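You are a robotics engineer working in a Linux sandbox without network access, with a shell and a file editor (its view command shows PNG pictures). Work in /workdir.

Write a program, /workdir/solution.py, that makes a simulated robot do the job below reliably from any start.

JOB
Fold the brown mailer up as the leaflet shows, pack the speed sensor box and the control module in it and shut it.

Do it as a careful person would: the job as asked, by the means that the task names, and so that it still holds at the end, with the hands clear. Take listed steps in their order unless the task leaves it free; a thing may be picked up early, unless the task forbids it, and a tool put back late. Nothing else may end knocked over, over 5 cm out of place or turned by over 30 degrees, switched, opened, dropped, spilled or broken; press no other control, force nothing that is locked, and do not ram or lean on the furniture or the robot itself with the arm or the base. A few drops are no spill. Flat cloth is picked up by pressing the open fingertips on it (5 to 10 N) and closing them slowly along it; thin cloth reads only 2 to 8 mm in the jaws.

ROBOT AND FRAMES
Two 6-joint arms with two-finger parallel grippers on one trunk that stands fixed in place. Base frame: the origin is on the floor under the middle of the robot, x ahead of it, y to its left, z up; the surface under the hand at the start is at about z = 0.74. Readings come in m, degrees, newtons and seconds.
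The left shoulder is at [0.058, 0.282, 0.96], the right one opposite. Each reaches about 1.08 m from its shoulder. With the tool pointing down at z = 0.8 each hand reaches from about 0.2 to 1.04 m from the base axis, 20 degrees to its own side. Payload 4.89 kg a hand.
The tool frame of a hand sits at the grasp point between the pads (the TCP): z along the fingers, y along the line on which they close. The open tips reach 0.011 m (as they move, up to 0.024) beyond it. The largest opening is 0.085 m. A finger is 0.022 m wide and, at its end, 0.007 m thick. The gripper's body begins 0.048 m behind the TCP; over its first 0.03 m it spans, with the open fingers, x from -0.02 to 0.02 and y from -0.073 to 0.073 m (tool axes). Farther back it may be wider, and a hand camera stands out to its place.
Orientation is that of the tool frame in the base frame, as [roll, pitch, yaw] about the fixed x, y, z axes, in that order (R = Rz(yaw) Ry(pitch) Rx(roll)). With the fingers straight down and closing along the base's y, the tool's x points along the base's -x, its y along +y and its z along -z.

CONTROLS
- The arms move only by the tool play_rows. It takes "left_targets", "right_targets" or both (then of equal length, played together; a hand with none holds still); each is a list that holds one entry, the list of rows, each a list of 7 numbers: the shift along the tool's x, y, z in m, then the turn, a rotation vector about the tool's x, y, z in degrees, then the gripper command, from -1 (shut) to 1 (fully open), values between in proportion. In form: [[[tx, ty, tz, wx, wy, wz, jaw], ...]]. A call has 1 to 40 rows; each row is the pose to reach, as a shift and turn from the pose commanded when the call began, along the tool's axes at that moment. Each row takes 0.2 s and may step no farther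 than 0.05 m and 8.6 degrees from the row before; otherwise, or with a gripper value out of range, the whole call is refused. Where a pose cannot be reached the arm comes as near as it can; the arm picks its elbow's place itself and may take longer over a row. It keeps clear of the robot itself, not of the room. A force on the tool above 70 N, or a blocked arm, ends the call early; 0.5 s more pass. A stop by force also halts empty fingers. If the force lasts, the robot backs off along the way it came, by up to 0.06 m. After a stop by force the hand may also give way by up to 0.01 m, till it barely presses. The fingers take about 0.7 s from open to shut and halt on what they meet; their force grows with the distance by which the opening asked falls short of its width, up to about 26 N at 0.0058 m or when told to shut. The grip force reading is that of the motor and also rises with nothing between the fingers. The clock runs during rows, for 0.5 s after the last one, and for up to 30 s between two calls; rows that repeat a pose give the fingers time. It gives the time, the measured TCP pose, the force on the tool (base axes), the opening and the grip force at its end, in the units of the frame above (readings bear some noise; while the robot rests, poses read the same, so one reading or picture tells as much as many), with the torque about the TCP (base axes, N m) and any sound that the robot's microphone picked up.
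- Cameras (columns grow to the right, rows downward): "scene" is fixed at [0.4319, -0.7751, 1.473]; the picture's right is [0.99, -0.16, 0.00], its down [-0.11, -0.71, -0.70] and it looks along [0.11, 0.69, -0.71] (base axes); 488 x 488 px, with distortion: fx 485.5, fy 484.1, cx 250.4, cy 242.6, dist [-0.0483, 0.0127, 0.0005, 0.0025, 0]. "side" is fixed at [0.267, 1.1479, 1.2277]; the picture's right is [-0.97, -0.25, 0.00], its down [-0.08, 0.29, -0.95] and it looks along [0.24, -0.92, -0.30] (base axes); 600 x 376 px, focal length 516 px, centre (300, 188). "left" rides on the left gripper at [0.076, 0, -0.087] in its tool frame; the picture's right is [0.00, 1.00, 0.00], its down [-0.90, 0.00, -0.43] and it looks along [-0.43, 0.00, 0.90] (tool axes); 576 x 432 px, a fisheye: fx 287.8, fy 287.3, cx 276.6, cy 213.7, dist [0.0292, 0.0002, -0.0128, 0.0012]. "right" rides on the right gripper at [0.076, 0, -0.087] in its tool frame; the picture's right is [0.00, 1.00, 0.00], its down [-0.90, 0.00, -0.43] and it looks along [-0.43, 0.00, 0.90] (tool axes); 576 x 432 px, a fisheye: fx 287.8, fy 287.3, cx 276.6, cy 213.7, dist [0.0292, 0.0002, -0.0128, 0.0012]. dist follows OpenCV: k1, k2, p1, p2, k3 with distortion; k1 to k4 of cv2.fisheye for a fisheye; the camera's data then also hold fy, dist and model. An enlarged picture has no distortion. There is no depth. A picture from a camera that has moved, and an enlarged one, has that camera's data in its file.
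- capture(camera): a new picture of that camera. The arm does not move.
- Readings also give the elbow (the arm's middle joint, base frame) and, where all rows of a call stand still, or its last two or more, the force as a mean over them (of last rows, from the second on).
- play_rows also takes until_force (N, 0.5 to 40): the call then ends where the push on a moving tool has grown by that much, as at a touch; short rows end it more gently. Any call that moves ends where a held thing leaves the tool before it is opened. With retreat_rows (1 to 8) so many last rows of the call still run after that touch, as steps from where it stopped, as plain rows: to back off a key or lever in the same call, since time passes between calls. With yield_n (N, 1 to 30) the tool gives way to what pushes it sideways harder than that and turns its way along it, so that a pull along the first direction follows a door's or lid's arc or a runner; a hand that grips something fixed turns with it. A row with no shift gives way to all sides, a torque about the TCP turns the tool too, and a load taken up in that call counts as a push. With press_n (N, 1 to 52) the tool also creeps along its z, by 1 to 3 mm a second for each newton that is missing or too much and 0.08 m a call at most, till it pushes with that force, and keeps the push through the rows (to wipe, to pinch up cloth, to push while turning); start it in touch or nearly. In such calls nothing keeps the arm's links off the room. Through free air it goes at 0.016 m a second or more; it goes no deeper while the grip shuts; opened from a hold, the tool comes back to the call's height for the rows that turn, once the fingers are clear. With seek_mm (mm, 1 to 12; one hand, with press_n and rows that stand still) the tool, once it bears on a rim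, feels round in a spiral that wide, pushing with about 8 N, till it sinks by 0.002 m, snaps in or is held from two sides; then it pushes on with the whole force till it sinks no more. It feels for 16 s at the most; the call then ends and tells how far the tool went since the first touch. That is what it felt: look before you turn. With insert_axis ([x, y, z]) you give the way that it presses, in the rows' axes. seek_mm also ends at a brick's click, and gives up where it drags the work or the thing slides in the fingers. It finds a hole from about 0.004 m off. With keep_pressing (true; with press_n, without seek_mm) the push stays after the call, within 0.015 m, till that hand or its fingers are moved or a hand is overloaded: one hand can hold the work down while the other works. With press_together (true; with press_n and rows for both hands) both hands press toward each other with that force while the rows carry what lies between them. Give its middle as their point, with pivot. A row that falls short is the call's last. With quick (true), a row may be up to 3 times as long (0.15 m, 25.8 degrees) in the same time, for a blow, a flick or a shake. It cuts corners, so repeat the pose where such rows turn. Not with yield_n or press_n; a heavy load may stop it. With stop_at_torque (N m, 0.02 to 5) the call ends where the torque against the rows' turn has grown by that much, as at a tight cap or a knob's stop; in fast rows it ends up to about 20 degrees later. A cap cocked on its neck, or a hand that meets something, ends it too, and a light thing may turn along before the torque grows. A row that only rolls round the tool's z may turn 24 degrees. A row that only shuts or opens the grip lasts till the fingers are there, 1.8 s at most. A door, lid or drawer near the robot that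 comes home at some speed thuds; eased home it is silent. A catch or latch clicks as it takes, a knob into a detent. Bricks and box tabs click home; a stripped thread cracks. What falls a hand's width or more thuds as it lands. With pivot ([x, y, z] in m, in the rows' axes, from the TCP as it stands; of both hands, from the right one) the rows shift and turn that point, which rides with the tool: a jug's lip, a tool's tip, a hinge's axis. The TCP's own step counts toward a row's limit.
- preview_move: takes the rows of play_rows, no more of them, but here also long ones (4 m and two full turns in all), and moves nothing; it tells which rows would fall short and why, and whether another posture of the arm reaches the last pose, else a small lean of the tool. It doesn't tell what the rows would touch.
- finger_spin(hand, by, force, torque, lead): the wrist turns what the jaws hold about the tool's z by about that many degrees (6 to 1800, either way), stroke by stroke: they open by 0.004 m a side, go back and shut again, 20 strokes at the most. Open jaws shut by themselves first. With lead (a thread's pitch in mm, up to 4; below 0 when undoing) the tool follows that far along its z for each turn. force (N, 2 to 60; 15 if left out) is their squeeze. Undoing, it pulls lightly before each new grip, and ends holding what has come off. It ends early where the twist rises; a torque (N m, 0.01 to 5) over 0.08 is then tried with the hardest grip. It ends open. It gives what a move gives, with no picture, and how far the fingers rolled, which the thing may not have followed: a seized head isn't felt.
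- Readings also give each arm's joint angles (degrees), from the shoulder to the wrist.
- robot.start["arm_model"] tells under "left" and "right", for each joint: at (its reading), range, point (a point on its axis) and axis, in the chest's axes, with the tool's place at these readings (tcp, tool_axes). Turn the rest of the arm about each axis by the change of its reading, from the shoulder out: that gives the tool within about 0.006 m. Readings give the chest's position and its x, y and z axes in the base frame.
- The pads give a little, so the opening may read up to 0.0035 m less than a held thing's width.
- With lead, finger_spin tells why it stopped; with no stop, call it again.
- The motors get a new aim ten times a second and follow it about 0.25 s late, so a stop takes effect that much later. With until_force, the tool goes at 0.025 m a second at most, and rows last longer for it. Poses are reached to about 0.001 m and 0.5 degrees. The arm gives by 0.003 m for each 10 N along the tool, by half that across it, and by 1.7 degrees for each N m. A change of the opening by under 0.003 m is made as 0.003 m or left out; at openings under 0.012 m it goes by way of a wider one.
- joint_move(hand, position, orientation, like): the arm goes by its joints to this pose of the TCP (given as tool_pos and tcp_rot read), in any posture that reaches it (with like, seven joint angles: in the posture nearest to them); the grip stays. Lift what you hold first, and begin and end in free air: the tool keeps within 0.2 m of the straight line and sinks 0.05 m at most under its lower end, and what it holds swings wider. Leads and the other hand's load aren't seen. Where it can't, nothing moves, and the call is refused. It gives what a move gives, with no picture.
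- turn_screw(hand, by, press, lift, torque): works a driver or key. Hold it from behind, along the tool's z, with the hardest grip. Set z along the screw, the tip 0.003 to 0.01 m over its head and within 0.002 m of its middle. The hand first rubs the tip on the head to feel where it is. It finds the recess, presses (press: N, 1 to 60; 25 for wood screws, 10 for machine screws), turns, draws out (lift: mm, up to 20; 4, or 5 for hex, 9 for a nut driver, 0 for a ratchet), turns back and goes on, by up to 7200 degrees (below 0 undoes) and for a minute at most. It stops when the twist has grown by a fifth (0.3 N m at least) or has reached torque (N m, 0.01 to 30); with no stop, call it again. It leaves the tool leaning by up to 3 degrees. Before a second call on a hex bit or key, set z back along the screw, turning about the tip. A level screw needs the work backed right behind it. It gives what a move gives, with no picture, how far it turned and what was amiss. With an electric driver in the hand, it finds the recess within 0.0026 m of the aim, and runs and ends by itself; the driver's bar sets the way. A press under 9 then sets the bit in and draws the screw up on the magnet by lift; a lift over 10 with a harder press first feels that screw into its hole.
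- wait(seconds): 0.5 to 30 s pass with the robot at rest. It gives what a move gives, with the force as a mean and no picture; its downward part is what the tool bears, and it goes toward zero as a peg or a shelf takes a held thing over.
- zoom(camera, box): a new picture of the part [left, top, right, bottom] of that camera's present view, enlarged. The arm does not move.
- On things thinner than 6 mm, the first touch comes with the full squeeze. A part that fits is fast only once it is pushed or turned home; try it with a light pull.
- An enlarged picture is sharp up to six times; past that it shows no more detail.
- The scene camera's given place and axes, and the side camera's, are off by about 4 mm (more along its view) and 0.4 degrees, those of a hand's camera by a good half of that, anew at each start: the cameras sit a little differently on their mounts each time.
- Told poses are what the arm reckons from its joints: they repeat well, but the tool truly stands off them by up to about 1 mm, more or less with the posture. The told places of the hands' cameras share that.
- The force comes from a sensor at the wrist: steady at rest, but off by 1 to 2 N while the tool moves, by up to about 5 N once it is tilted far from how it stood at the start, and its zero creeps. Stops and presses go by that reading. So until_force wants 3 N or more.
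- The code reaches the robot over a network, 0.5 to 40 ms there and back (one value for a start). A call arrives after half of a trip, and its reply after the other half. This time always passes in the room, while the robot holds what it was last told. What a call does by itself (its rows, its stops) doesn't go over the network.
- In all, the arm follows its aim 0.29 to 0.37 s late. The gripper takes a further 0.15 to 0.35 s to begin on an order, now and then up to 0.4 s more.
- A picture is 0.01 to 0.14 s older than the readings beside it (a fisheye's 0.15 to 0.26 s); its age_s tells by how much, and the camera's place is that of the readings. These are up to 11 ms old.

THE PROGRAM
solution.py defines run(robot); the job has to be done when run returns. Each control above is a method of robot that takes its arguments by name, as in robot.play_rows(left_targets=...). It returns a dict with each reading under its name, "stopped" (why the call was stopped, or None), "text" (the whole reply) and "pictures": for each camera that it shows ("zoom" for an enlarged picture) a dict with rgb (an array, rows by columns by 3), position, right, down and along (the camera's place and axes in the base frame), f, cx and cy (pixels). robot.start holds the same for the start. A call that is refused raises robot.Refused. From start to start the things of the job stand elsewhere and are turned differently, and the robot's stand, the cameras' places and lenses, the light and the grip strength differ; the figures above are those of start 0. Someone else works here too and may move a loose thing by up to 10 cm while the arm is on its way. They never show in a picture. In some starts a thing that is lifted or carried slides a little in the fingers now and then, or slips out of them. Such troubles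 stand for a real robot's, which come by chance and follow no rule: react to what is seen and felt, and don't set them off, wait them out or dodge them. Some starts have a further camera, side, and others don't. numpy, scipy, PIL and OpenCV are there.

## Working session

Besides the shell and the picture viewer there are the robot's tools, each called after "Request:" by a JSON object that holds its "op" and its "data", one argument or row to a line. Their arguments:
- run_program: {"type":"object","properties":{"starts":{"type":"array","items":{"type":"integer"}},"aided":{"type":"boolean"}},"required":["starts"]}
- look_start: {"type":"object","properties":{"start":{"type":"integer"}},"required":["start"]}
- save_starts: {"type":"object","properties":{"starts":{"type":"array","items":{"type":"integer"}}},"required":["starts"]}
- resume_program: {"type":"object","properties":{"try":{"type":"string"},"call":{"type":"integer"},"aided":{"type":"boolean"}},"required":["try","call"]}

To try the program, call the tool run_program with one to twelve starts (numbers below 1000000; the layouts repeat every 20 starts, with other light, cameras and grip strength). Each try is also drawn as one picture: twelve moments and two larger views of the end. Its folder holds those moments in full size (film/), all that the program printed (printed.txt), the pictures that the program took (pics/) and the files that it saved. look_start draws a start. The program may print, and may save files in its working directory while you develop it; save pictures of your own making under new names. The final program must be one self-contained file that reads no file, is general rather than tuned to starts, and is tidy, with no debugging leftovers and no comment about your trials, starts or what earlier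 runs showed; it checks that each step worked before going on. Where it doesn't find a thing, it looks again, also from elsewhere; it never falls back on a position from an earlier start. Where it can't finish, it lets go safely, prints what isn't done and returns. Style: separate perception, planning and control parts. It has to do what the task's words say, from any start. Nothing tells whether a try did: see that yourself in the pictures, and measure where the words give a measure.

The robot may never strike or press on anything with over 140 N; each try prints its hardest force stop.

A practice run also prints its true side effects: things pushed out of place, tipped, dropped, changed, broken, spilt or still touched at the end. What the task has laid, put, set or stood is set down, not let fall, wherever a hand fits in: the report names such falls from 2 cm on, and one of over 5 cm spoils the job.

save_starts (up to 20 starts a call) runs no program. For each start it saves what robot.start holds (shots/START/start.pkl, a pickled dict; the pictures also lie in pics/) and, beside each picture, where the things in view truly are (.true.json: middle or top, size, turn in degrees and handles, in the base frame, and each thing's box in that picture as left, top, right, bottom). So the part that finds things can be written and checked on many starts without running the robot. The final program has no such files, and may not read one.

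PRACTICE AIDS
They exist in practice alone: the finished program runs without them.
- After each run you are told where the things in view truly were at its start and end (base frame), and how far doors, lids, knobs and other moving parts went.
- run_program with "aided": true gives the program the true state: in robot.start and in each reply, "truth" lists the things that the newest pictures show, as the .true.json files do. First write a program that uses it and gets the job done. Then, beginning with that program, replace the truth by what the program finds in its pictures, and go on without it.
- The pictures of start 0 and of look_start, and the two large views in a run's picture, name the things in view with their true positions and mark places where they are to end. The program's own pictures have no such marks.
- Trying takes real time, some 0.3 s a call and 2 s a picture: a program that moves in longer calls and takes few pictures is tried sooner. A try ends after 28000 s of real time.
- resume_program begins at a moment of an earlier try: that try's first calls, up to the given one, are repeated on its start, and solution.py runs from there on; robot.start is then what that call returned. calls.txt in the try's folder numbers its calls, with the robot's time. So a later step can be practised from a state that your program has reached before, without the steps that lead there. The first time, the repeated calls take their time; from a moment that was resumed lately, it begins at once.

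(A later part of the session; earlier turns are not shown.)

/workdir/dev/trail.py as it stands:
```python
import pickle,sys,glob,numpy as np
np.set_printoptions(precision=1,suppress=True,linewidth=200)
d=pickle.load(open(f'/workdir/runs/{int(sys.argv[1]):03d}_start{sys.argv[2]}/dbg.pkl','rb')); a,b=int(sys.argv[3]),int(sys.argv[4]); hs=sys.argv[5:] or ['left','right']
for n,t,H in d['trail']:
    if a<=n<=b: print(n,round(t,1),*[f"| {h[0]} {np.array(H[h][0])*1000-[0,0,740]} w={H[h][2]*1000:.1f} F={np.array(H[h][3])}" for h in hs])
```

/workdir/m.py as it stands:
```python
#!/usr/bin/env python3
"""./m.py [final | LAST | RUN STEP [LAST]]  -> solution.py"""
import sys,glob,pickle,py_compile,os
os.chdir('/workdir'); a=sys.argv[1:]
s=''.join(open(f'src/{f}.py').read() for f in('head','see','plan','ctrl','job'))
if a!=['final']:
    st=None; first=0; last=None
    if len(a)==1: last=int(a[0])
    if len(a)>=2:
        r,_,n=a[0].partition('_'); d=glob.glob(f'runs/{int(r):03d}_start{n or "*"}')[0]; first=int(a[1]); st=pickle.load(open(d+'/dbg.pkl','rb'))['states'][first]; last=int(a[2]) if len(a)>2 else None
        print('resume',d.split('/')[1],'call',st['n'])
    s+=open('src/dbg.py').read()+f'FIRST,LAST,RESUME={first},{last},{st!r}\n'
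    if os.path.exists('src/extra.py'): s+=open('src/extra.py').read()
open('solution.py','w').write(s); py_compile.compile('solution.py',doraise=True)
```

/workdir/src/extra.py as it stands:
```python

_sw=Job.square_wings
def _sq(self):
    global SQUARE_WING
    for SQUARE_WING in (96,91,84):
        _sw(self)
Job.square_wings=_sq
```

Request:
{"op": "resume_program", "data": {
  "try": "052_start14",
  "call": 360,
  "aided": true
}}

```text
start 14: the program ran to its end; ended at 851 s after 63 calls; force stops 0; side effects: none; picture: runs/054_start14/film.png
truly, at the start (base frame, m): brown mailer middle [0.483, -0.047, 0.741], turned 1.0 degrees; speed sensor box middle [0.44, 0.324, 0.749], turned 142.0 degrees; brown mailer inside top [0.483, -0.043, 0.743], turned 1.0 degrees; control module middle [0.497, -0.255, 0.749], turned 48.0 degrees; brown mailer tuck flap middle [0.479, 0.19, 0.741], turned to -0.0 degrees (shut 90.0, open 0.0); brown mailer lid middle [0.48, 0.114, 0.741], turned to -0.0 degrees (shut 90.0, open 0.0); brown mailer front wall middle [0.484, -0.129, 0.741], turned to 0.0 degrees (shut 90.0, open 0.0); brown mailer right lid wing middle [0.579, 0.116, 0.741], turned to 0.0 degrees (shut 90.0, open 0.0); brown mailer right front ear middle [0.592, -0.126, 0.741], turned to -0.0 degrees (shut 90.0, open 0.0); brown mailer left lid wing middle [0.382, 0.112, 0.741], turned to 0.0 degrees (shut 90.0, open 0.0); brown mailer left front ear middle [0.377, -0.129, 0.741], turned to -0.0 degrees (shut 90.0, open 0.0); brown mailer back wall middle [0.482, 0.034, 0.741], turned to -0.0 degrees (shut 90.0, open 0.0); brown mailer right back ear middle [0.589, 0.034, 0.741], turned to 0.0 degrees (shut 90.0, open 0.0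); brown mailer right outer wall middle [0.602, -0.045, 0.741], turned to -0.0 degrees (shut 90.0, open 0.0); brown mailer right wall top middle [0.635, -0.045, 0.741], turned to -0.0 degrees (shut 90.0, open 0.0); brown mailer left back ear middle [0.374, 0.031, 0.741], turned to 0.0 degrees (shut 90.0, open 0.0)
truly, at the end (base frame, m): control module middle [0.447, 0.004, 0.77], turned 91.0 degrees; brown mailer left wall top middle [0.453, 0.089, 0.802], turned to 87.7 degrees (shut 90.0, open 0.0); brown mailer right wall top middle [0.453, -0.081, 0.802], turned to 88.4 degrees (shut 90.0, open 0.0); brown mailer left lid wing middle [0.454, 0.082, 0.777], turned to 89.0 degrees (shut 90.0, open 0.0); brown mailer left outer wall middle [0.453, 0.093, 0.772], turned to 89.5 degrees (shut 90.0, open 0.0); brown mailer left inner wall middle [0.453, 0.086, 0.773], turned to 91.6 degrees (shut 90.0, open 0.0); brown mailer right lid wing middle [0.454, -0.073, 0.777], turned to 89.0 degrees (shut 90.0, open 0.0); brown mailer right outer wall middle [0.453, -0.084, 0.772], turned to 89.5 degrees (shut 90.0, open 0.0); brown mailer right inner wall middle [0.453, -0.077, 0.773], turned to 90.9 degrees (shut 90.0, open 0.0); brown mailer lid middle [0.453, 0.004, 0.799], turned to 91.4 degrees (shut 90.0, open 0.0); brown mailer back wall middle [0.503, 0.004, 0.772], turned to 91.2 degrees (shut 90.0, open 0.0); brown mailer tuck flap middle [0.404, 0.004, 0.77], turned to 88.1 degrees (shut 90.0, open 0.0); brown mailer front wall middle [0.401, 0.004, 0.771], turned to 89.2 degrees (shut 90.0, open 0.0); leaflet middle [0.919, -0.092, 0.873], turned -92.0 degrees
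truly, parts that move: brown mailer tuck flap turns from 90 (shut) to 0 (open) degrees: -0 at the start, -0 to 88.2 on the way, 88.1 at the end; brown mailer lid turns from 90 (shut) to 0 (open) degrees: -0 at the start, -43.3 to 91.5 on the way, 91.4 at the end; brown mailer front wall turns from 90 (shut) to 0 (open) degrees: 0 at the start, 0 to 89.9 on the way, 89.2 at the end; brown mailer right lid wing turns from 90 (shut) to 0 (open) degrees: 0 at the start, 0 to 172 on the way, 89 at the end; brown mailer right front ear turns from 90 (shut) to 0 (open) degrees: -0 at the start, -0 to -0 on the way, -0 at the end; brown mailer left lid wing turns from 90 (shut) to 0 (open) degrees: 0 at the start, -0.2 to 172 on the way, 89 at the end; brown mailer left front ear turns from 90 (shut) to 0 (open) degrees: -0 at the start, -0 to -0 on the way, -0 at the end; brown mailer back wall turns from 90 (shut) to 0 (open) degrees: -0 at the start, -0 to 91.3 on the way, 91.2 at the end
The mailer is folded, packed and shut.
```

```bash
cd /workdir && cat runs/054_start14/log.txt; python dev/trail.py 54 14 385 412 | head -70
```

```text
  [385] look at [-3.5  8.3] 0.4 mis 0.004 err [0.5 1.6] 0.0 lid=-35/-37 tuck=61/57 Lwing=109/104 Rwing=109/104
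16 fold the wings and the t=771 F=6
  [392] look at [-3.6  8.1] 0.4 mis 0.003 err [0.4 1.5] 0.2 lid=-35/-37 Lwing=103/96 Rwing=101/94
  [399] look at [-3.6  8.2] 0.2 mis 0.003 err [0.5 1.6] 0.0 lid=-35/-37 Lwing=97/91 Rwing=97/90
  [406] look at [-3.5  8.3] 0.3 mis 0.003 err [0.4 1.7] 0.0 lid=-35/-37 Lwing=92/84 Rwing=94/84
17 set the wings square t=814 F=3
   [418] NOTE stopped in row 4 (left hand): the held thing left the tool; the commanded pose is now the measured one
  [423] look at [-3.9  8. ] -0.0 mis 0.003 err [0.3 0.2] -0.0 lid=92/91 tuck=88/88
18 shut the lid t=851 F=27
The mailer is folded, packed and shut.
386 775.4 | l [482.9  61.8 200.5] w=0.0 F=[0.2 1.8 0.6] | r [483.6 -54.6 199.9] w=0.0 F=[0.8 0.7 0.6]
387 776.8 | l [501.1  45.8 145.9] w=0.0 F=[-0.5  2.   0.6] | r [502.4 -38.1 145.2] w=0.0 F=[0.9 0.6 1. ]
388 779.2 | l [495.8  65.1 150.2] w=0.0 F=[ 0.   1.9 -0.2] | r [496.3 -58.  149.3] w=0.0 F=[1.3 1.1 0.7]
389 781.0 | l [483.2  62.1 201.1] w=0.0 F=[ 0.7  1.8 -0.1] | r [483.9 -54.6 199.6] w=0.0 F=[0.9 0.7 0.5]
390 785.1 | l [550.2 210.5 277. ] w=85.1 F=[ 0.7  0.4 -1.6] | r [ 548.8 -210.2  276.6] w=85.1 F=[0.6 0.7 1.7]
393 789.3 | l [482.6  61.6 200.9] w=0.0 F=[0.1 1.9 0.8] | r [484.1 -54.5 199.9] w=0.0 F=[1.  1.8 1.1]
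394 790.7 | l [501.4  45.7 146.3] w=0.0 F=[0.6 2.2 0.3] | r [502.4 -38.3 145.4] w=0.0 F=[0.5 0.2 0.6]
395 793.3 | l [494.7  69.7 150.6] w=0.0 F=[0.  1.9 0.4] | r [496.3 -61.8 149.7] w=0.0 F=[0.8 1.9 0.3]
396 795.1 | l [482.7  61.9 201. ] w=0.0 F=[ 0.   2.5 -0.1] | r [483.6 -54.5 199.7] w=0.0 F=[1.  1.1 0.3]
397 799.1 | l [549.8 210.  277.4] w=85.1 F=[ 0.3  0.5 -1.5] | r [ 549.4 -210.5  276.6] w=84.7 F=[1.2 0.7 0.9]
400 803.4 | l [483.5  62.1 200.5] w=0.0 F=[0.1 2.3 0.7] | r [483.8 -54.  199.4] w=0.0 F=[0.7 0.8 0.5]
401 804.8 | l [502.2  45.3 145.5] w=0.0 F=[0.3 1.6 0.6] | r [502.2 -38.4 144.9] w=0.0 F=[0.8 0.8 0.4]
402 807.8 | l [495.7  76.  150.2] w=0.0 F=[0.5 1.9 0.3] | r [496.4 -68.9 149.4] w=0.0 F=[1.3 1.4 0.4]
403 809.8 | l [484.3  61.4 200.9] w=0.0 F=[-0.5  2.1 -0.2] | r [484.  -54.4 199.7] w=0.0 F=[0.7 1.2 0.6]
404 813.8 | l [550.1 210.5 277.1] w=84.7 F=[ 0.9 -0.1 -1. ] | r [ 549.1 -210.3  276.3] w=84.7 F=[0.8 0.3 1.2]
407 818.4 | l [453.  101.4 129.4] w=62.2 F=[0.  0.9 0.1] | r [ 549.  -210.4  276.3] w=84.7 F=[0.1 1.2 1. ]
409 819.6 | l [453.2 101.3  87.7] w=62.2 F=[ 0.   1.4 -0.3] | r [ 549.  -210.3  276.3] w=84.7 F=[0.2 1.  1. ]
410 821.6 | l [453.2 101.2  78.3] w=63.3 F=[-1.5  1.5 11.7] | r [ 548.8 -210.3  276.4] w=84.7 F=[0.1 0.9 0.8]
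411 823.5 | l [453.9 101.   77.7] w=64.4 F=[-3.2 -1.1 26.9] | r [ 548.6 -210.4  276.5] w=84.7 F=[0.4 1.1 0.8]
412 827.5 | l [454.  101.2  77.7] w=64.4 F=[-3.  -0.4 26.6] | r [547.7 -30.8 209.4] w=79.9 F=[ 0.2 -1.1  1.7]
```

View /workdir/runs/054_start14/film.png

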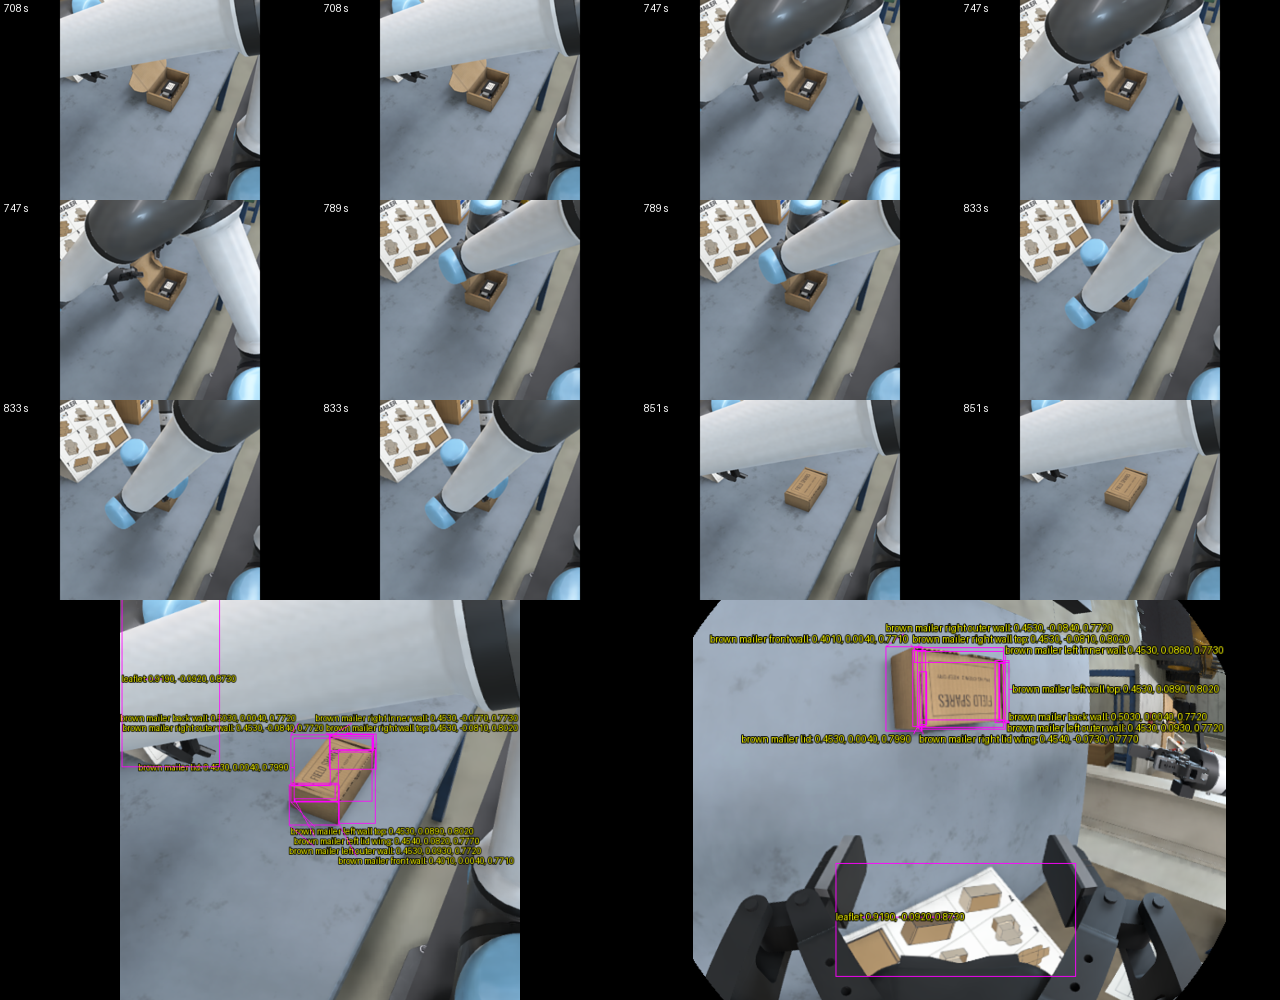

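```bash
cd /workdir && python dev/trail.py 54 14 412 424; cat src/ctrl.py
```

```text
412 827.5 | l [454.  101.2  77.7] w=64.4 F=[-3.  -0.4 26.6] | r [547.7 -30.8 209.4] w=79.9 F=[ 0.2 -1.1  1.7]
413 829.0 | l [454.  101.2  77.7] w=64.4 F=[-2.4 -0.9 26.9] | r [547.2 -30.4 139.3] w=79.9 F=[ 0.3 -0.9  2.2]
414 832.7 | l [454.1 101.2  77.7] w=64.0 F=[-2.6 -0.2 26.6] | r [434.3 -15.  149. ] w=56.2 F=[ 0.2 -1.3  3.3]
415 839.4 | l [454.1 101.4  77.6] w=64.0 F=[-2.6  0.4 26.5] | r [393.6 -14.3  79.3] w=50.0 F=[-0.9 -0.5  3.4]
416 840.4 | l [454.  101.4  77.6] w=64.0 F=[-2.5  0.3 26.4] | r [395.  -14.1  78.2] w=50.7 F=[ 1.2 -0.6 10.8]
417 842.5 | l [454.1 101.4  77.6] w=64.0 F=[-2.4  0.3 26.1] | r [393.5 -14.3 148.4] w=50.0 F=[0.4 0.1 0.6]
418 843.8 | l [453.2 101.1  83.3] w=61.1 F=[ 0.6  0.9 -0.7] | r [394.2 -14.3 148.1] w=50.0 F=[0.7 0.1 0.7]
419 844.6 | l [453.2 101.   83.8] w=61.1 F=[ 0.5  1.3 -0.5] | r [394.1 -14.3 148.2] w=50.0 F=[0.4 0.2 0.4]
420 845.8 | l [452.3 100.9 153.5] w=61.1 F=[ 0.2  1.2 -0.7] | r [394.1 -14.3 148.2] w=50.0 F=[ 0.6 -0.1  0.7]
421 850.9 | l [550.2 209.7 277.3] w=85.1 F=[ 1.   0.4 -1.3] | r [ 548.6 -211.   276.8] w=85.1 F=[0.7 0.1 1. ]


# ======================================================================================
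# Control
# ======================================================================================

LOWEST_AZIMUTH = {'left': -45, 'right': 45}
CRUISE = 270


class Trouble(Exception):
    """A step did not go as planned."""


class Slipped(Trouble):
    """What was carried has left the fingers."""


def angle_between(axes, other):
    return np.degrees(Rotation.from_matrix(axes.T @ other).magnitude())


def rows_through(pose, path, step, turn):
    """Poses from pose along path, no more than step and turn apart."""
    rows = []
    for goal in path:
        twist = Rotation.from_matrix(pose.axes.T @ goal.axes).as_rotvec(degrees=True)
        count = int(max(np.linalg.norm(goal.at - pose.at) / step, np.linalg.norm(twist) / turn) - 1e-6) + 1
        rows += [Pose(pose.at + (goal.at - pose.at) * share, pose.axes @ rotation(*twist * share),
                      pose.gap + (goal.gap - pose.gap) * share) for share in np.arange(1, count + 1) / count]
        pose = goal
    return rows


def leans_of(axes, hand):
    """The inverse of attitude(), with the azimuth in the range that this hand's wrist covers."""
    up = -axes[:, 2]
    level = np.hypot(up[0], up[1])
    lean = up[:2] / max(level, 1e-9) * np.degrees(np.arctan2(level, up[2]))
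    x = rotation(lean[1], -lean[0], 0) @ axes[:, 0]
    return vec(*lean, (np.degrees(np.arctan2(x[1], x[0])) - LOWEST_AZIMUTH[hand]) % 360 + LOWEST_AZIMUTH[hand])


class Arms:
    """Both arms, in the base frame. It keeps track of the poses that the robot was last told."""

    def __init__(self, robot):
        self.robot, self.reading = robot, robot.start
        self.aims = {hand: self.sensed(hand) for hand in HANDS}
        self.mounts = {hand: np.zeros(6) for hand in HANDS}
        self.clicks = 0

    def sensed(self, hand):
        axes = Rotation.from_euler('xyz', self.reading[f'{hand}_tcp_rot'], degrees=True).as_matrix()
        return Pose(1000 * vec(*self.reading[f'{hand}_tool_pos']), axes, 1000 * self.reading[f'{hand}_gripper_width'])

    def force(self, hand):
        return vec(*self.reading[f'{hand}_wrist_force'])

    def rebase(self, hand):
        self.aims[hand] = opened(self.sensed(hand), self.aims[hand].gap)

    def view(self, hand):
        picture = self.robot.capture(camera=hand)['pictures'][hand]
        return View(hand, picture, {name: self.sensed(name) for name in HANDS}, self.mounts[hand])

    def move(self, paths, step=30, turn=8, carrying=False, **options):
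        """Plays each hand's path. True if a touch, asked for by until_force, ended it."""
        rows = {hand: rows_through(self.aims[hand], path, step, turn) for hand, path in paths.items()}
        count = max(map(len, rows.values()))
        rows = {hand: own + own[-1:] * (count - len(own)) for hand, own in rows.items()}
        for first in range(0, count, 40):
            batch = {hand: own[first:first + 40] for hand, own in rows.items()}
            stopped = self.play(batch, options)
            if not stopped:
                continue
            if 'held thing' in stopped:
                if carrying:
                    raise Slipped('it slipped from the fingers')
                rest = {hand: own[first + self.nearest(hand, batch[hand]):] for hand, own in rows.items()}
                return self.move(rest, step, turn, **options)
            if 'until_force' in options and 'fell short' not in stopped:
                return True
            raise Trouble(f'a move ended early ({stopped})')
        return False

    def nearest(self, hand, poses):
        return int(np.argmin([np.linalg.norm(pose.at - self.aims[hand].at) for pose in poses]))

    def play(self, batch, options):
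        targets = {}
        for hand, poses in batch.items():
            at, axes, _ = self.aims[hand]
            targets[f'{hand}_targets'] = [[
                np.r_[axes.T @ (pose.at - at) / 1000, Rotation.from_matrix(axes.T @ pose.axes).as_rotvec(degrees=True),
                      np.clip(2 * pose.gap / WIDE_OPEN - 1, -1, 1)].tolist() for pose in poses]]
        try:
            self.reading = self.robot.play_rows(**targets, **options)
        except self.robot.Refused as refusal:
            raise Trouble(f'the move was refused: {refusal}') from None
        self.clicks += 'click' in self.reading['text']
        stopped = self.reading['stopped']
        for hand, poses in batch.items():
            self.aims[hand] = poses[-1]
            unexplained = np.linalg.norm(self.sensed(hand).at - poses[-1].at) - np.linalg.norm(self.force(hand)) / 1.8
            if stopped or unexplained > 3:
                self.rebase(hand)
            if not stopped and unexplained > 12:
                stopped = f'the {hand} hand fell short'
        return stopped

    def fly(self, goals, height):
        """Up to height at least, across while the hand turns, and down to the goal."""
        paths = {}
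        for hand, goal in goals.items():
            start = self.aims[hand]
            first, last = (np.r_[pose.at[:2], max(height, pose.at[2]), leans_of(pose.axes, hand)] for pose in (start, goal))
            count = int(max(np.linalg.norm((last - first)[:3]) / 40, np.linalg.norm((last - first)[3:]) / 7.5)) + 1
            across = [Pose(row[:3], attitude(*row[3:]), goal.gap) for row in np.linspace(first, last, count + 1)[1:]]
            paths[hand] = [start._replace(at=first[:3]), *across, goal, goal]
        self.move(paths, step=45, turn=8.4)
        for hand, goal in goals.items():
            sensed = self.sensed(hand)
            if np.linalg.norm(sensed.at - goal.at) > 1.5 or angle_between(sensed.axes, goal.axes) > 0.8:
                self.rebase(hand)


class Hand:
    """One hand, told in a frame on the table. A mirrored hand plays the mirror image of what it is told."""

    def __init__(self, arms, name, frame, mirror):
        self.arms, self.name, self.frame, self.mirror = arms, name, frame, mirror

    def to_base(self, pose):
        at, axes, gap = mirrored(pose) if self.mirror else pose
        return Pose(self.frame.to_base(at), self.frame.axes @ axes, gap)

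    def from_base(self, pose):
        pose = Pose(self.frame.from_base(pose.at), self.frame.axes.T @ pose.axes, pose.gap)
        return mirrored(pose) if self.mirror else pose

    @property
    def aim(self):
        return self.from_base(self.arms.aims[self.name])

    @property
    def actual(self):
        return self.from_base(self.arms.sensed(self.name))

    @property
    def force(self):
        return self.frame.axes.T @ self.arms.force(self.name) * vec(-1 if self.mirror else 1, 1, 1)

    def move(self, *path, **options):
        return self.arms.move({self.name: [self.to_base(pose) for pose in path]}, **options)

    def fly(self, goal, height=CRUISE):
        self.arms.fly({self.name: self.to_base(goal)}, self.frame.origin[2] + height)

    def close(self, gap=0):
        self.move(opened(self.aim, gap), opened(self.aim, gap))
        return self.actual.gap

    def release(self, gap):
        self.move(opened(self.aim, gap), opened(self.aim, gap))
        self.arms.rebase(self.name)

    def press(self, pose, force):
        """From above pose, comes down on it and bears on it with force. Gives the depth of the aim."""
        self.move(shifted(pose, dz=8), step=15)
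        unloaded, depth = self.force[2], min(force / 4, 6)
        for _ in range(4):
            self.move(shifted(pose, dz=-depth), step=2)
            felt = self.force[2] - unloaded
            if felt > 0.9 * force:
                break
            depth += np.clip((force - felt) / max(felt / depth, 3), 1, 6)
        if felt < 0.6 * force:
            raise Trouble('the fingertips found nothing firm to hold')
        return depth

    def lift_off(self):
        self.move(shifted(self.aim, dz=16), step=4)
        self.move(shifted(self.aim, dz=70))
```

```bash
cd /workdir && rm src/extra.py && ./m.py && tail -2 solution.py | cut -c1-200
```

```text
    j.run()
FIRST,LAST,RESUME=0,None,None
```

Request:
{"op": "run_program", "data": {
  "starts": [20,21,22,23,24,25,26,27,28,29],
  "aided": true
}}

```text
start 20: the program ran to its end; ended at 796 s after 388 calls; force stops 0; side effects: none; picture: runs/055_start20/film.png
truly, at the start (base frame, m): brown mailer middle [0.51, 0.011, 0.741], turned -92.0 degrees; speed sensor box middle [0.476, 0.281, 0.749], turned -130.0 degrees; brown mailer inside top [0.514, 0.01, 0.743], turned -92.0 degrees; control module middle [0.516, -0.385, 0.749], turned 117.0 degrees; brown mailer left wall top middle [0.516, 0.162, 0.741], turned to -0.0 degrees (shut 90.0, open 0.0); brown mailer left outer wall middle [0.515, 0.129, 0.741], turned to -0.0 degrees (shut 90.0, open 0.0); brown mailer left inner wall middle [0.517, 0.195, 0.741], turned to -0.0 degrees (shut 90.0, open 0.0); brown mailer left back ear middle [0.594, 0.115, 0.741], turned to 0.0 degrees (shut 90.0, open 0.0); brown mailer left front ear middle [0.434, 0.121, 0.741], turned to -0.0 degrees (shut 90.0, open 0.0); brown mailer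 left lid wing middle [0.675, 0.103, 0.741], turned to 0.0 degrees (shut 90.0, open 0.0); brown mailer back wall middle [0.591, 0.007, 0.741], turned to -0.0 degrees (shut 90.0, open 0.0); brown mailer right inner wall middle [0.502, -0.174, 0.741], turned to -0.0 degrees (shut 90.0, open 0.0); brown mailer front wall middle [0.429, 0.014, 0.741], turned to 0.0 degrees (shut 90.0, open 0.0); brown mailer lid middle [0.671, 0.004, 0.741], turned to -0.0 degrees (shut 90.0, open 0.0); brown mailer right lid wing middle [0.667, -0.095, 0.741], turned to 0.0 degrees (shut 90.0, open 0.0); brown mailer right wall top middle [0.504, -0.141, 0.741], turned to -0.0 degrees (shut 90.0, open 0.0)
truly, at the end (base frame, m): brown mailer middle [0.446, 0.012, 0.741], turned -94.0 degrees; speed sensor box middle [0.443, 0.011, 0.752], turned -95.0 degrees; brown mailer inside top [0.45, 0.011, 0.743], turned -94.0 degrees; control module middle [0.441, 0.012, 0.77], turned 86.0 degrees; brown mailer left wall top middle [0.452, 0.097, 0.801], turned to 93.3 degrees (shut 90.0, open 0.0); brown mailer right wall top middle [0.44, -0.073, 0.801], turned to 93.4 degrees (shut 90.0, open 0.0); brown mailer left back ear middle [0.48, 0.094, 0.77], turned to 89.5 degrees (shut 90.0, open 0.0); brown mailer left outer wall middle [0.452, 0.1, 0.772], turned to 89.6 degrees (shut 90.0, open 0.0); brown mailer left lid wing middle [0.453, 0.087, 0.777], turned to 92.6 degrees (shut 90.0, open 0.0); brown mailer left inner wall middle [0.452, 0.093, 0.772], turned to 86.0 degrees (shut 90.0, open 0.0); brown mailer right back ear middle [0.468, -0.075, 0.77], turned to 89.5 degrees (shut 90.0, open 0.0); brown mailer left front ear middle [0.423, 0.099, 0.77], turned to 89.4 degrees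 (shut 90.0, open 0.0); brown mailer right outer wall middle [0.439, -0.077, 0.772], turned to 89.6 degrees (shut 90.0, open 0.0); brown mailer right lid wing middle [0.441, -0.065, 0.777], turned to 91.5 degrees (shut 90.0, open 0.0); brown mailer right inner wall middle [0.44, -0.07, 0.772], turned to 85.9 degrees (shut 90.0, open 0.0); brown mailer lid middle [0.446, 0.012, 0.799], turned to 91.4 degrees (shut 90.0, open 0.0)
truly, parts that move: brown mailer left wall top turns from 90 (shut) to 0 (open) degrees: -0 at the start, -0 to 94.9 on the way, 93.3 at the end; brown mailer left outer wall turns from 90 (shut) to 0 (open) degrees: -0 at the start, -0.1 to 90.5 on the way, 89.6 at the end; brown mailer left inner wall turns from 90 (shut) to 0 (open) degrees: -0 at the start, -0.1 to 136.7 on the way, 86 at the end; brown mailer left back ear turns from 90 (shut) to 0 (open) degrees: 0 at the start, -57.4 to 157.4 on the way, 89.5 at the end; brown mailer left front ear turns from 90 (shut) to 0 (open) degrees: -0 at the start, -68.1 to 157.7 on the way, 89.4 at the end; brown mailer left lid wing turns from 90 (shut) to 0 (open) degrees: 0 at the start, 0 to 172 on the way, 92.6 at the end; brown mailer back wall turns from 90 (shut) to 0 (open) degrees: -0 at the start, -0 to 156.9 on the way, 91.2 at the end; brown mailer right inner wall turns from 90 (shut) to 0 (open) degrees: -0 at the start, -0.1 to 137.4 on the way, 85.9 at the end
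Trouble while trying to pack the control module: the fingers met something beside the control module.
The mailer is folded, packed and shut.

start 21: the program ran to its end; ended at 911 s after 439 calls; force stops 0; side effects: none; picture: runs/055_start21/film.png
truly, at the start (base frame, m): brown mailer middle [0.597, 0.066, 0.741], turned 69.0 degrees; speed sensor box middle [0.629, 0.432, 0.749], turned 139.0 degrees; brown mailer inside top [0.594, 0.067, 0.743], turned 69.0 degrees; control module middle [0.696, -0.218, 0.749], turned -72.0 degrees; brown mailer left inner wall middle [0.532, -0.106, 0.741], turned to -0.0 degrees (shut 90.0, open 0.0); brown mailer left wall top middle [0.543, -0.076, 0.741], turned to -0.0 degrees (shut 90.0, open 0.0); brown mailer left front ear middle [0.634, -0.063, 0.741], turned to -0.0 degrees (shut 90.0, open 0.0); brown mailer left outer wall middle [0.555, -0.045, 0.741], turned to -0.0 degrees (shut 90.0, open 0.0); brown mailer left back ear middle [0.484, -0.006, 0.741], turned to 0.0 degrees (shut 90.0, open 0.0); brown mailer front wall middle [0.673, 0.037, 0.741], turned to 0.0 degrees (shut 90.0, open 0.0); brown mailer back wall middle [0.521, 0.095, 0.741], turned to -0.0 degrees (shut 90.0, open 0.0); brown mailer right inner wall middle [0.663, 0.238, 0.741], turned to -0.0 degrees (shut 90.0, open 0.0); brown mailer left lid wing middle [0.411, 0.031, 0.741], turned to 0.0 degrees (shut 90.0, open 0.0); brown mailer right lid wing middle [0.482, 0.216, 0.741], turned to 0.0 degrees (shut 90.0, open 0.0); brown mailer right back ear middle [0.561, 0.195, 0.741], turned to 0.0 degrees (shut 90.0, open 0.0); brown mailer right wall top middle [0.651, 0.208, 0.741], turned to -0.0 degrees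 (shut 90.0, open 0.0)
truly, at the end (base frame, m): brown mailer middle [0.494, 0.002, 0.741], turned -91.0 degrees; speed sensor box middle [0.49, 0.002, 0.752], turned 87.0 degrees; brown mailer inside top [0.498, 0.002, 0.743], turned -91.0 degrees; control module middle [0.489, 0.004, 0.77], turned -91.0 degrees; brown mailer left wall top middle [0.496, 0.087, 0.801], turned to 91.6 degrees (shut 90.0, open 0.0); brown mailer right wall top middle [0.492, -0.083, 0.802], turned to 89.9 degrees (shut 90.0, open 0.0); brown mailer left back ear middle [0.524, 0.087, 0.77], turned to 89.5 degrees (shut 90.0, open 0.0); brown mailer right back ear middle [0.521, -0.084, 0.77], turned to 89.5 degrees (shut 90.0, open 0.0); brown mailer left outer wall middle [0.496, 0.091, 0.772], turned to 89.5 degrees (shut 90.0, open 0.0); brown mailer left lid wing middle [0.497, 0.078, 0.777], turned to 93.8 degrees (shut 90.0, open 0.0); brown mailer right outer wall middle [0.492, -0.086, 0.772], turned to 89.5 degrees (shut 90.0, open 0.0); brown mailer right lid wing middle [0.494, -0.075, 0.777], turned to 90.4 degrees (shut 90.0, open 0.0); brown mailer left inner wall middle [0.495, 0.083, 0.772], turned to 87.8 degrees (shut 90.0, open 0.0); brown mailer right inner wall middle [0.493, -0.079, 0.772], turned to 89.4 degrees (shut 90.0, open 0.0); brown mailer left front ear middle [0.466, 0.088, 0.77], turned to 89.4 degrees (shut 90.0, open 0.0); brown mailer right front ear middle [0.463, -0.082, 0.77], turned to 89.4 degrees (shut 90.0, open 0.0)
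truly, parts that move: brown mailer left inner wall turns from 90 (shut) to 0 (open) degrees: -0 at the start, -0 to 138.1 on the way, 87.8 at the end; brown mailer left wall top turns from 90 (shut) to 0 (open) degrees: -0 at the start, -0 to 93 on the way, 91.6 at the end; brown mailer left front ear turns from 90 (shut) to 0 (open) degrees: -0 at the start, -62.6 to 158.7 on the way, 89.4 at the end; brown mailer left outer wall turns from 90 (shut) to 0 (open) degrees: -0 at the start, -0.1 to 90.4 on the way, 89.5 at the end; brown mailer left back ear turns from 90 (shut) to 0 (open) degrees: 0 at the start, -53.7 to 156.5 on the way, 89.5 at the end; brown mailer front wall turns from 90 (shut) to 0 (open) degrees: 0 at the start, 0 to 156.5 on the way, 89.2 at the end; brown mailer back wall turns from 90 (shut) to 0 (open) degrees: -0 at the start, -0 to 156 on the way, 91.2 at the end; brown mailer right inner wall turns from 90 (shut) to 0 (open) degrees: -0 at the start, -0.1 to 138.5 on the way, 89.4 at the end
The speed sensor box slipped from the fingers.
Trouble while trying to pack the speed sensor box: the speed sensor box is not in the mailer.
The mailer is folded, packed and shut.

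start 22: the program ran to its end; ended at 798 s after 386 calls; force stops 0; side effects: none; picture: runs/055_start22/film.png
truly, at the start (base frame, m): brown mailer middle [0.551, 0.082, 0.741], turned 150.0 degrees; speed sensor box middle [0.615, 0.394, 0.749], turned 89.0 degrees; brown mailer inside top [0.549, 0.079, 0.743], turned 150.0 degrees; control module middle [0.435, -0.354, 0.749], turned 71.0 degrees; brown mailer right front ear middle [0.498, 0.205, 0.741], turned to -0.0 degrees (shut 90.0, open 0.0); brown mailer front wall middle [0.592, 0.153, 0.741], turned to 0.0 degrees (shut 90.0, open 0.0); brown mailer left lid wing middle [0.557, -0.107, 0.741], turned to 0.0 degrees (shut 90.0, open 0.0); brown mailer left front ear middle [0.685, 0.098, 0.741], turned to -0.0 degrees (shut 90.0, open 0.0); brown mailer left back ear middle [0.605, -0.041, 0.741], turned to 0.0 degrees (shut 90.0, open 0.0); brown mailer right outer wall middle [0.449, 0.141, 0.741], turned to -0.0 degrees (shut 90.0, open 0.0); brown mailer right wall top middle [0.42, 0.158, 0.741], turned to -0.0 degrees (shut 90.0, open 0.0); brown mailer left inner wall middle [0.711, -0.01, 0.741], turned to -0.0 degrees (shut 90.0, open 0.0); brown mailer right inner wall middle [0.392, 0.174, 0.741], turned to -0.0 degrees (shut 90.0, open 0.0); brown mailer tuck flap middle [0.433, -0.124, 0.741], turned to -0.0 degrees (shut 90.0, open 0.0); brown mailer left wall top middle [0.683, 0.007, 0.741], turned to -0.0 degrees (shut 90.0, open 0.0); brown mailer lid middle [0.471, -0.058, 0.741], turned to -0.0 degrees (shut 90.0, open 0.0)
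truly, at the end (base frame, m): brown mailer middle [0.454, 0.001, 0.741], turned -88.0 degrees; speed sensor box middle [0.45, 0.0, 0.752], turned 92.0 degrees; brown mailer inside top [0.458, 0.001, 0.743], turned -88.0 degrees; control module middle [0.449, 0.0, 0.77], turned 92.0 degrees; brown mailer right wall top middle [0.456, -0.084, 0.802], turned to 86.7 degrees (shut 90.0, open 0.0); brown mailer left wall top middle [0.451, 0.086, 0.801], turned to 92.8 degrees (shut 90.0, open 0.0); brown mailer left back ear middle [0.479, 0.087, 0.77], turned to 89.5 degrees (shut 90.0, open 0.0); brown mailer right back ear middle [0.485, -0.083, 0.77], turned to 89.5 degrees (shut 90.0, open 0.0); brown mailer right outer wall middle [0.457, -0.087, 0.772], turned to 89.5 degrees (shut 90.0, open 0.0); brown mailer left outer wall middle [0.451, 0.09, 0.772], turned to 89.6 degrees (shut 90.0, open 0.0); brown mailer right lid wing middle [0.457, -0.075, 0.777], turned to 90.5 degrees (shut 90.0, open 0.0); brown mailer left lid wing middle [0.452, 0.077, 0.777], turned to 92.7 degrees (shut 90.0, open 0.0); brown mailer right inner wall middle [0.456, -0.08, 0.773], turned to 92.6 degrees (shut 90.0, open 0.0); brown mailer left inner wall middle [0.451, 0.083, 0.772], turned to 86.5 degrees (shut 90.0, open 0.0); brown mailer right front ear middle [0.427, -0.085, 0.77], turned to 89.4 degrees (shut 90.0, open 0.0); brown mailer left front ear middle [0.421, 0.085, 0.77], turned to 89.4 degrees (shut 90.0, open 0.0)
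truly, parts that move: brown mailer right front ear turns from 90 (shut) to 0 (open) degrees: -0 at the start, -64 to 156.7 on the way, 89.4 at the end; brown mailer front wall turns from 90 (shut) to 0 (open) degrees: 0 at the start, 0 to 156.9 on the way, 89.2 at the end; brown mailer left lid wing turns from 90 (shut) to 0 (open) degrees: 0 at the start, -0.1 to 172 on the way, 92.7 at the end; brown mailer left front ear turns from 90 (shut) to 0 (open) degrees: -0 at the start, -64 to 160.3 on the way, 89.4 at the end; brown mailer left back ear turns from 90 (shut) to 0 (open) degrees: 0 at the start, -50.8 to 155.7 on the way, 89.5 at the end; brown mailer right outer wall turns from 90 (shut) to 0 (open) degrees: -0 at the start, -0 to 90.5 on the way, 89.5 at the end; brown mailer right wall top turns from 90 (shut) to 0 (open) degrees: -0 at the start, -0 to 88.1 on the way, 86.7 at the end; brown mailer left inner wall turns from 90 (shut) to 0 (open) degrees: -0 at the start, -0.1 to 137.1 on the way, 86.5 at the end
The mailer is folded, packed and shut.

start 23: the program ran to its end; ended at 805 s after 384 calls; force stops 0; side effects: none; picture: runs/055_start23/film.png
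truly, at the start (base frame, m): brown mailer middle [0.479, -0.133, 0.741], turned -9.0 degrees; speed sensor box middle [0.424, 0.3, 0.749], turned 138.0 degrees; brown mailer inside top [0.479, -0.129, 0.743], turned -9.0 degrees; control module middle [0.499, -0.314, 0.749], turned 153.0 degrees; brown mailer right front ear middle [0.572, -0.229, 0.741], turned to -0.0 degrees (shut 90.0, open 0.0); brown mailer right lid wing middle [0.602, 0.011, 0.741], turned to 0.0 degrees (shut 90.0, open 0.0); brown mailer tuck flap middle [0.517, 0.101, 0.741], turned to -0.0 degrees (shut 90.0, open 0.0); brown mailer front wall middle [0.466, -0.213, 0.741], turned to 0.0 degrees (shut 90.0, open 0.0); brown mailer right wall top middle [0.629, -0.157, 0.741], turned to -0.0 degrees (shut 90.0, open 0.0); brown mailer right outer wall middle [0.596, -0.152, 0.741], turned to -0.0 degrees (shut 90.0, open 0.0); brown mailer right inner wall middle [0.661, -0.162, 0.741], turned to -0.0 degrees (shut 90.0, open 0.0); brown mailer lid middle [0.504, 0.026, 0.741], turned to -0.0 degrees (shut 90.0, open 0.0); brown mailer right back ear middle [0.598, -0.071, 0.741], turned to 0.0 degrees (shut 90.0, open 0.0); brown mailer back wall middle [0.492, -0.053, 0.741], turned to -0.0 degrees (shut 90.0, open 0.0); leaflet middle [0.924, -0.011, 0.873], turned -79.0 degrees; brown mailer left lid wing middle [0.407, 0.042, 0.741], turned to 0.0 degrees (shut 90.0, open 0.0)
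truly, at the end (base frame, m): brown mailer middle [0.45, 0.004, 0.741], turned -92.0 degrees; speed sensor box middle [0.445, 0.002, 0.752], turned 89.0 degrees; brown mailer inside top [0.454, 0.004, 0.743], turned -92.0 degrees; control module middle [0.445, 0.003, 0.77], turned -91.0 degrees; brown mailer left wall top middle [0.453, 0.089, 0.801], turned to 93.1 degrees (shut 90.0, open 0.0); brown mailer right wall top middle [0.448, -0.081, 0.801], turned to 93.4 degrees (shut 90.0, open 0.0); brown mailer left back ear middle [0.481, 0.088, 0.77], turned to 89.5 degrees (shut 90.0, open 0.0); brown mailer right back ear middle [0.476, -0.082, 0.77], turned to 89.5 degrees (shut 90.0, open 0.0); brown mailer left outer wall middle [0.453, 0.093, 0.772], turned to 89.6 degrees (shut 90.0, open 0.0); brown mailer left lid wing middle [0.454, 0.079, 0.777], turned to 94.8 degrees (shut 90.0, open 0.0); brown mailer left inner wall middle [0.453, 0.085, 0.772], turned to 86.2 degrees (shut 90.0, open 0.0); brown mailer right lid wing middle [0.449, -0.073, 0.777], turned to 89.9 degrees (shut 90.0, open 0.0); brown mailer right outer wall middle [0.448, -0.084, 0.772], turned to 89.6 degrees (shut 90.0, open 0.0); brown mailer right inner wall middle [0.448, -0.077, 0.772], turned to 85.9 degrees (shut 90.0, open 0.0); brown mailer left front ear middle [0.423, 0.09, 0.77], turned to 89.4 degrees (shut 90.0, open 0.0); brown mailer right front ear middle [0.419, -0.08, 0.77], turned to 89.4 degrees (shut 90.0, open 0.0)
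truly, parts that move: brown mailer right front ear turns from 90 (shut) to 0 (open) degrees: -0 at the start, -65.7 to 158.2 on the way, 89.4 at the end; brown mailer right lid wing turns from 90 (shut) to 0 (open) degrees: 0 at the start, 0 to 172 on the way, 89.9 at the end; brown mailer tuck flap turns from 90 (shut) to 0 (open) degrees: -0 at the start, -0 to 88.2 on the way, 88.2 at the end; brown mailer front wall turns from 90 (shut) to 0 (open) degrees: 0 at the start, 0 to 157.5 on the way, 89.2 at the end; brown mailer right wall top turns from 90 (shut) to 0 (open) degrees: -0 at the start, -0 to 94.8 on the way, 93.4 at the end; brown mailer right outer wall turns from 90 (shut) to 0 (open) degrees: -0 at the start, -0 to 90.5 on the way, 89.6 at the end; brown mailer right inner wall turns from 90 (shut) to 0 (open) degrees: -0 at the start, -0.1 to 136.5 on the way, 85.9 at the end; brown mailer lid turns from 90 (shut) to 0 (open) degrees: -0 at the start, -80.1 to 91.4 on the way, 91.4 at the end
The mailer is folded, packed and shut.

start 24: the program ran to its end; ended at 861 s after 410 calls; force stops 0; side effects: none; picture: runs/055_start24/film.png
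truly, at the start (base frame, m): brown mailer middle [0.524, -0.084, 0.741], turned -150.0 degrees; speed sensor box middle [0.597, 0.191, 0.749], turned 110.0 degrees; brown mailer inside top [0.526, -0.088, 0.743], turned -150.0 degrees; control module middle [0.527, -0.456, 0.749], turned -96.0 degrees; brown mailer left front ear middle [0.578, 0.039, 0.741], turned to -0.0 degrees (shut 90.0, open 0.0); brown mailer front wall middle [0.484, -0.014, 0.741], turned to 0.0 degrees (shut 90.0, open 0.0); brown mailer left outer wall middle [0.627, -0.026, 0.741], turned to -0.0 degrees (shut 90.0, open 0.0); brown mailer left wall top middle [0.656, -0.009, 0.741], turned to -0.0 degrees (shut 90.0, open 0.0); brown mailer left inner wall middle [0.685, 0.007, 0.741], turned to -0.0 degrees (shut 90.0, open 0.0); brown mailer tuck flap middle [0.642, -0.291, 0.741], turned to -0.0 degrees (shut 90.0, open 0.0); brown mailer left back ear middle [0.657, -0.101, 0.741], turned to 0.0 degrees (shut 90.0, open 0.0); brown mailer right front ear middle [0.391, -0.068, 0.741], turned to -0.0 degrees (shut 90.0, open 0.0); brown mailer lid middle [0.604, -0.225, 0.741], turned to -0.0 degrees (shut 90.0, open 0.0); brown mailer right lid wing middle [0.518, -0.274, 0.741], turned to 0.0 degrees (shut 90.0, open 0.0); brown mailer back wall middle [0.565, -0.155, 0.741], turned to -0.0 degrees (shut 90.0, open 0.0); leaflet middle [0.861, -0.159, 0.873], turned -86.0 degrees
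truly, at the end (base frame, m): brown mailer middle [0.448, 0.034, 0.741], turned -95.0 degrees; speed sensor box middle [0.445, 0.033, 0.752], turned 86.0 degrees; brown mailer inside top [0.452, 0.033, 0.743], turned -95.0 degrees; control module middle [0.444, 0.032, 0.77], turned -95.0 degrees; brown mailer left wall top middle [0.456, 0.119, 0.801], turned to 93.3 degrees (shut 90.0, open 0.0); brown mailer left back ear middle [0.484, 0.116, 0.77], turned to 89.5 degrees (shut 90.0, open 0.0); brown mailer left lid wing middle [0.457, 0.109, 0.777], turned to 92.6 degrees (shut 90.0, open 0.0); brown mailer left outer wall middle [0.456, 0.122, 0.772], turned to 89.6 degrees (shut 90.0, open 0.0); brown mailer left inner wall middle [0.456, 0.115, 0.772], turned to 86.0 degrees (shut 90.0, open 0.0); brown mailer left front ear middle [0.427, 0.121, 0.77], turned to 89.4 degrees (shut 90.0, open 0.0); brown mailer right wall top middle [0.441, -0.051, 0.801], turned to 93.3 degrees (shut 90.0, open 0.0); brown mailer lid middle [0.449, 0.034, 0.799], turned to 91.4 degrees (shut 90.0, open 0.0); brown mailer right back ear middle [0.469, -0.054, 0.77], turned to 89.5 degrees (shut 90.0, open 0.0); brown mailer back wall middle [0.499, 0.029, 0.772], turned to 91.2 degrees (shut 90.0, open 0.0); brown mailer right outer wall middle [0.44, -0.054, 0.772], turned to 89.6 degrees (shut 90.0, open 0.0); brown mailer right lid wing middle [0.442, -0.043, 0.777], turned to 91.4 degrees (shut 90.0, open 0.0)
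truly, parts that move: brown mailer left front ear turns from 90 (shut) to 0 (open) degrees: -0 at the start, -68.4 to 158 on the way, 89.4 at the end; brown mailer front wall turns from 90 (shut) to 0 (open) degrees: 0 at the start, -0.1 to 158.2 on the way, 89.2 at the end; brown mailer left outer wall turns from 90 (shut) to 0 (open) degrees: -0 at the start, -0.1 to 90.5 on the way, 89.6 at the end; brown mailer left wall top turns from 90 (shut) to 0 (open) degrees: -0 at the start, -0 to 94.8 on the way, 93.3 at the end; brown mailer left inner wall turns from 90 (shut) to 0 (open) degrees: -0 at the start, -0.1 to 138 on the way, 86 at the end; brown mailer tuck flap turns from 90 (shut) to 0 (open) degrees: -0 at the start, -0 to 88.6 on the way, 88.2 at the end; brown mailer left back ear turns from 90 (shut) to 0 (open) degrees: 0 at the start, -51.8 to 156.7 on the way, 89.5 at the end; brown mailer right front ear turns from 90 (shut) to 0 (open) degrees: -0 at the start, -68.4 to 158.4 on the way, 89.4 at the end
Trouble while trying to fold the right ears in: an ear jams.
The mailer is folded, packed and shut.

start 25: the program ran to its end; ended at 754 s after 364 calls; force stops 1, the hardest at 70 N; side effects: none; picture: runs/055_start25/film.png
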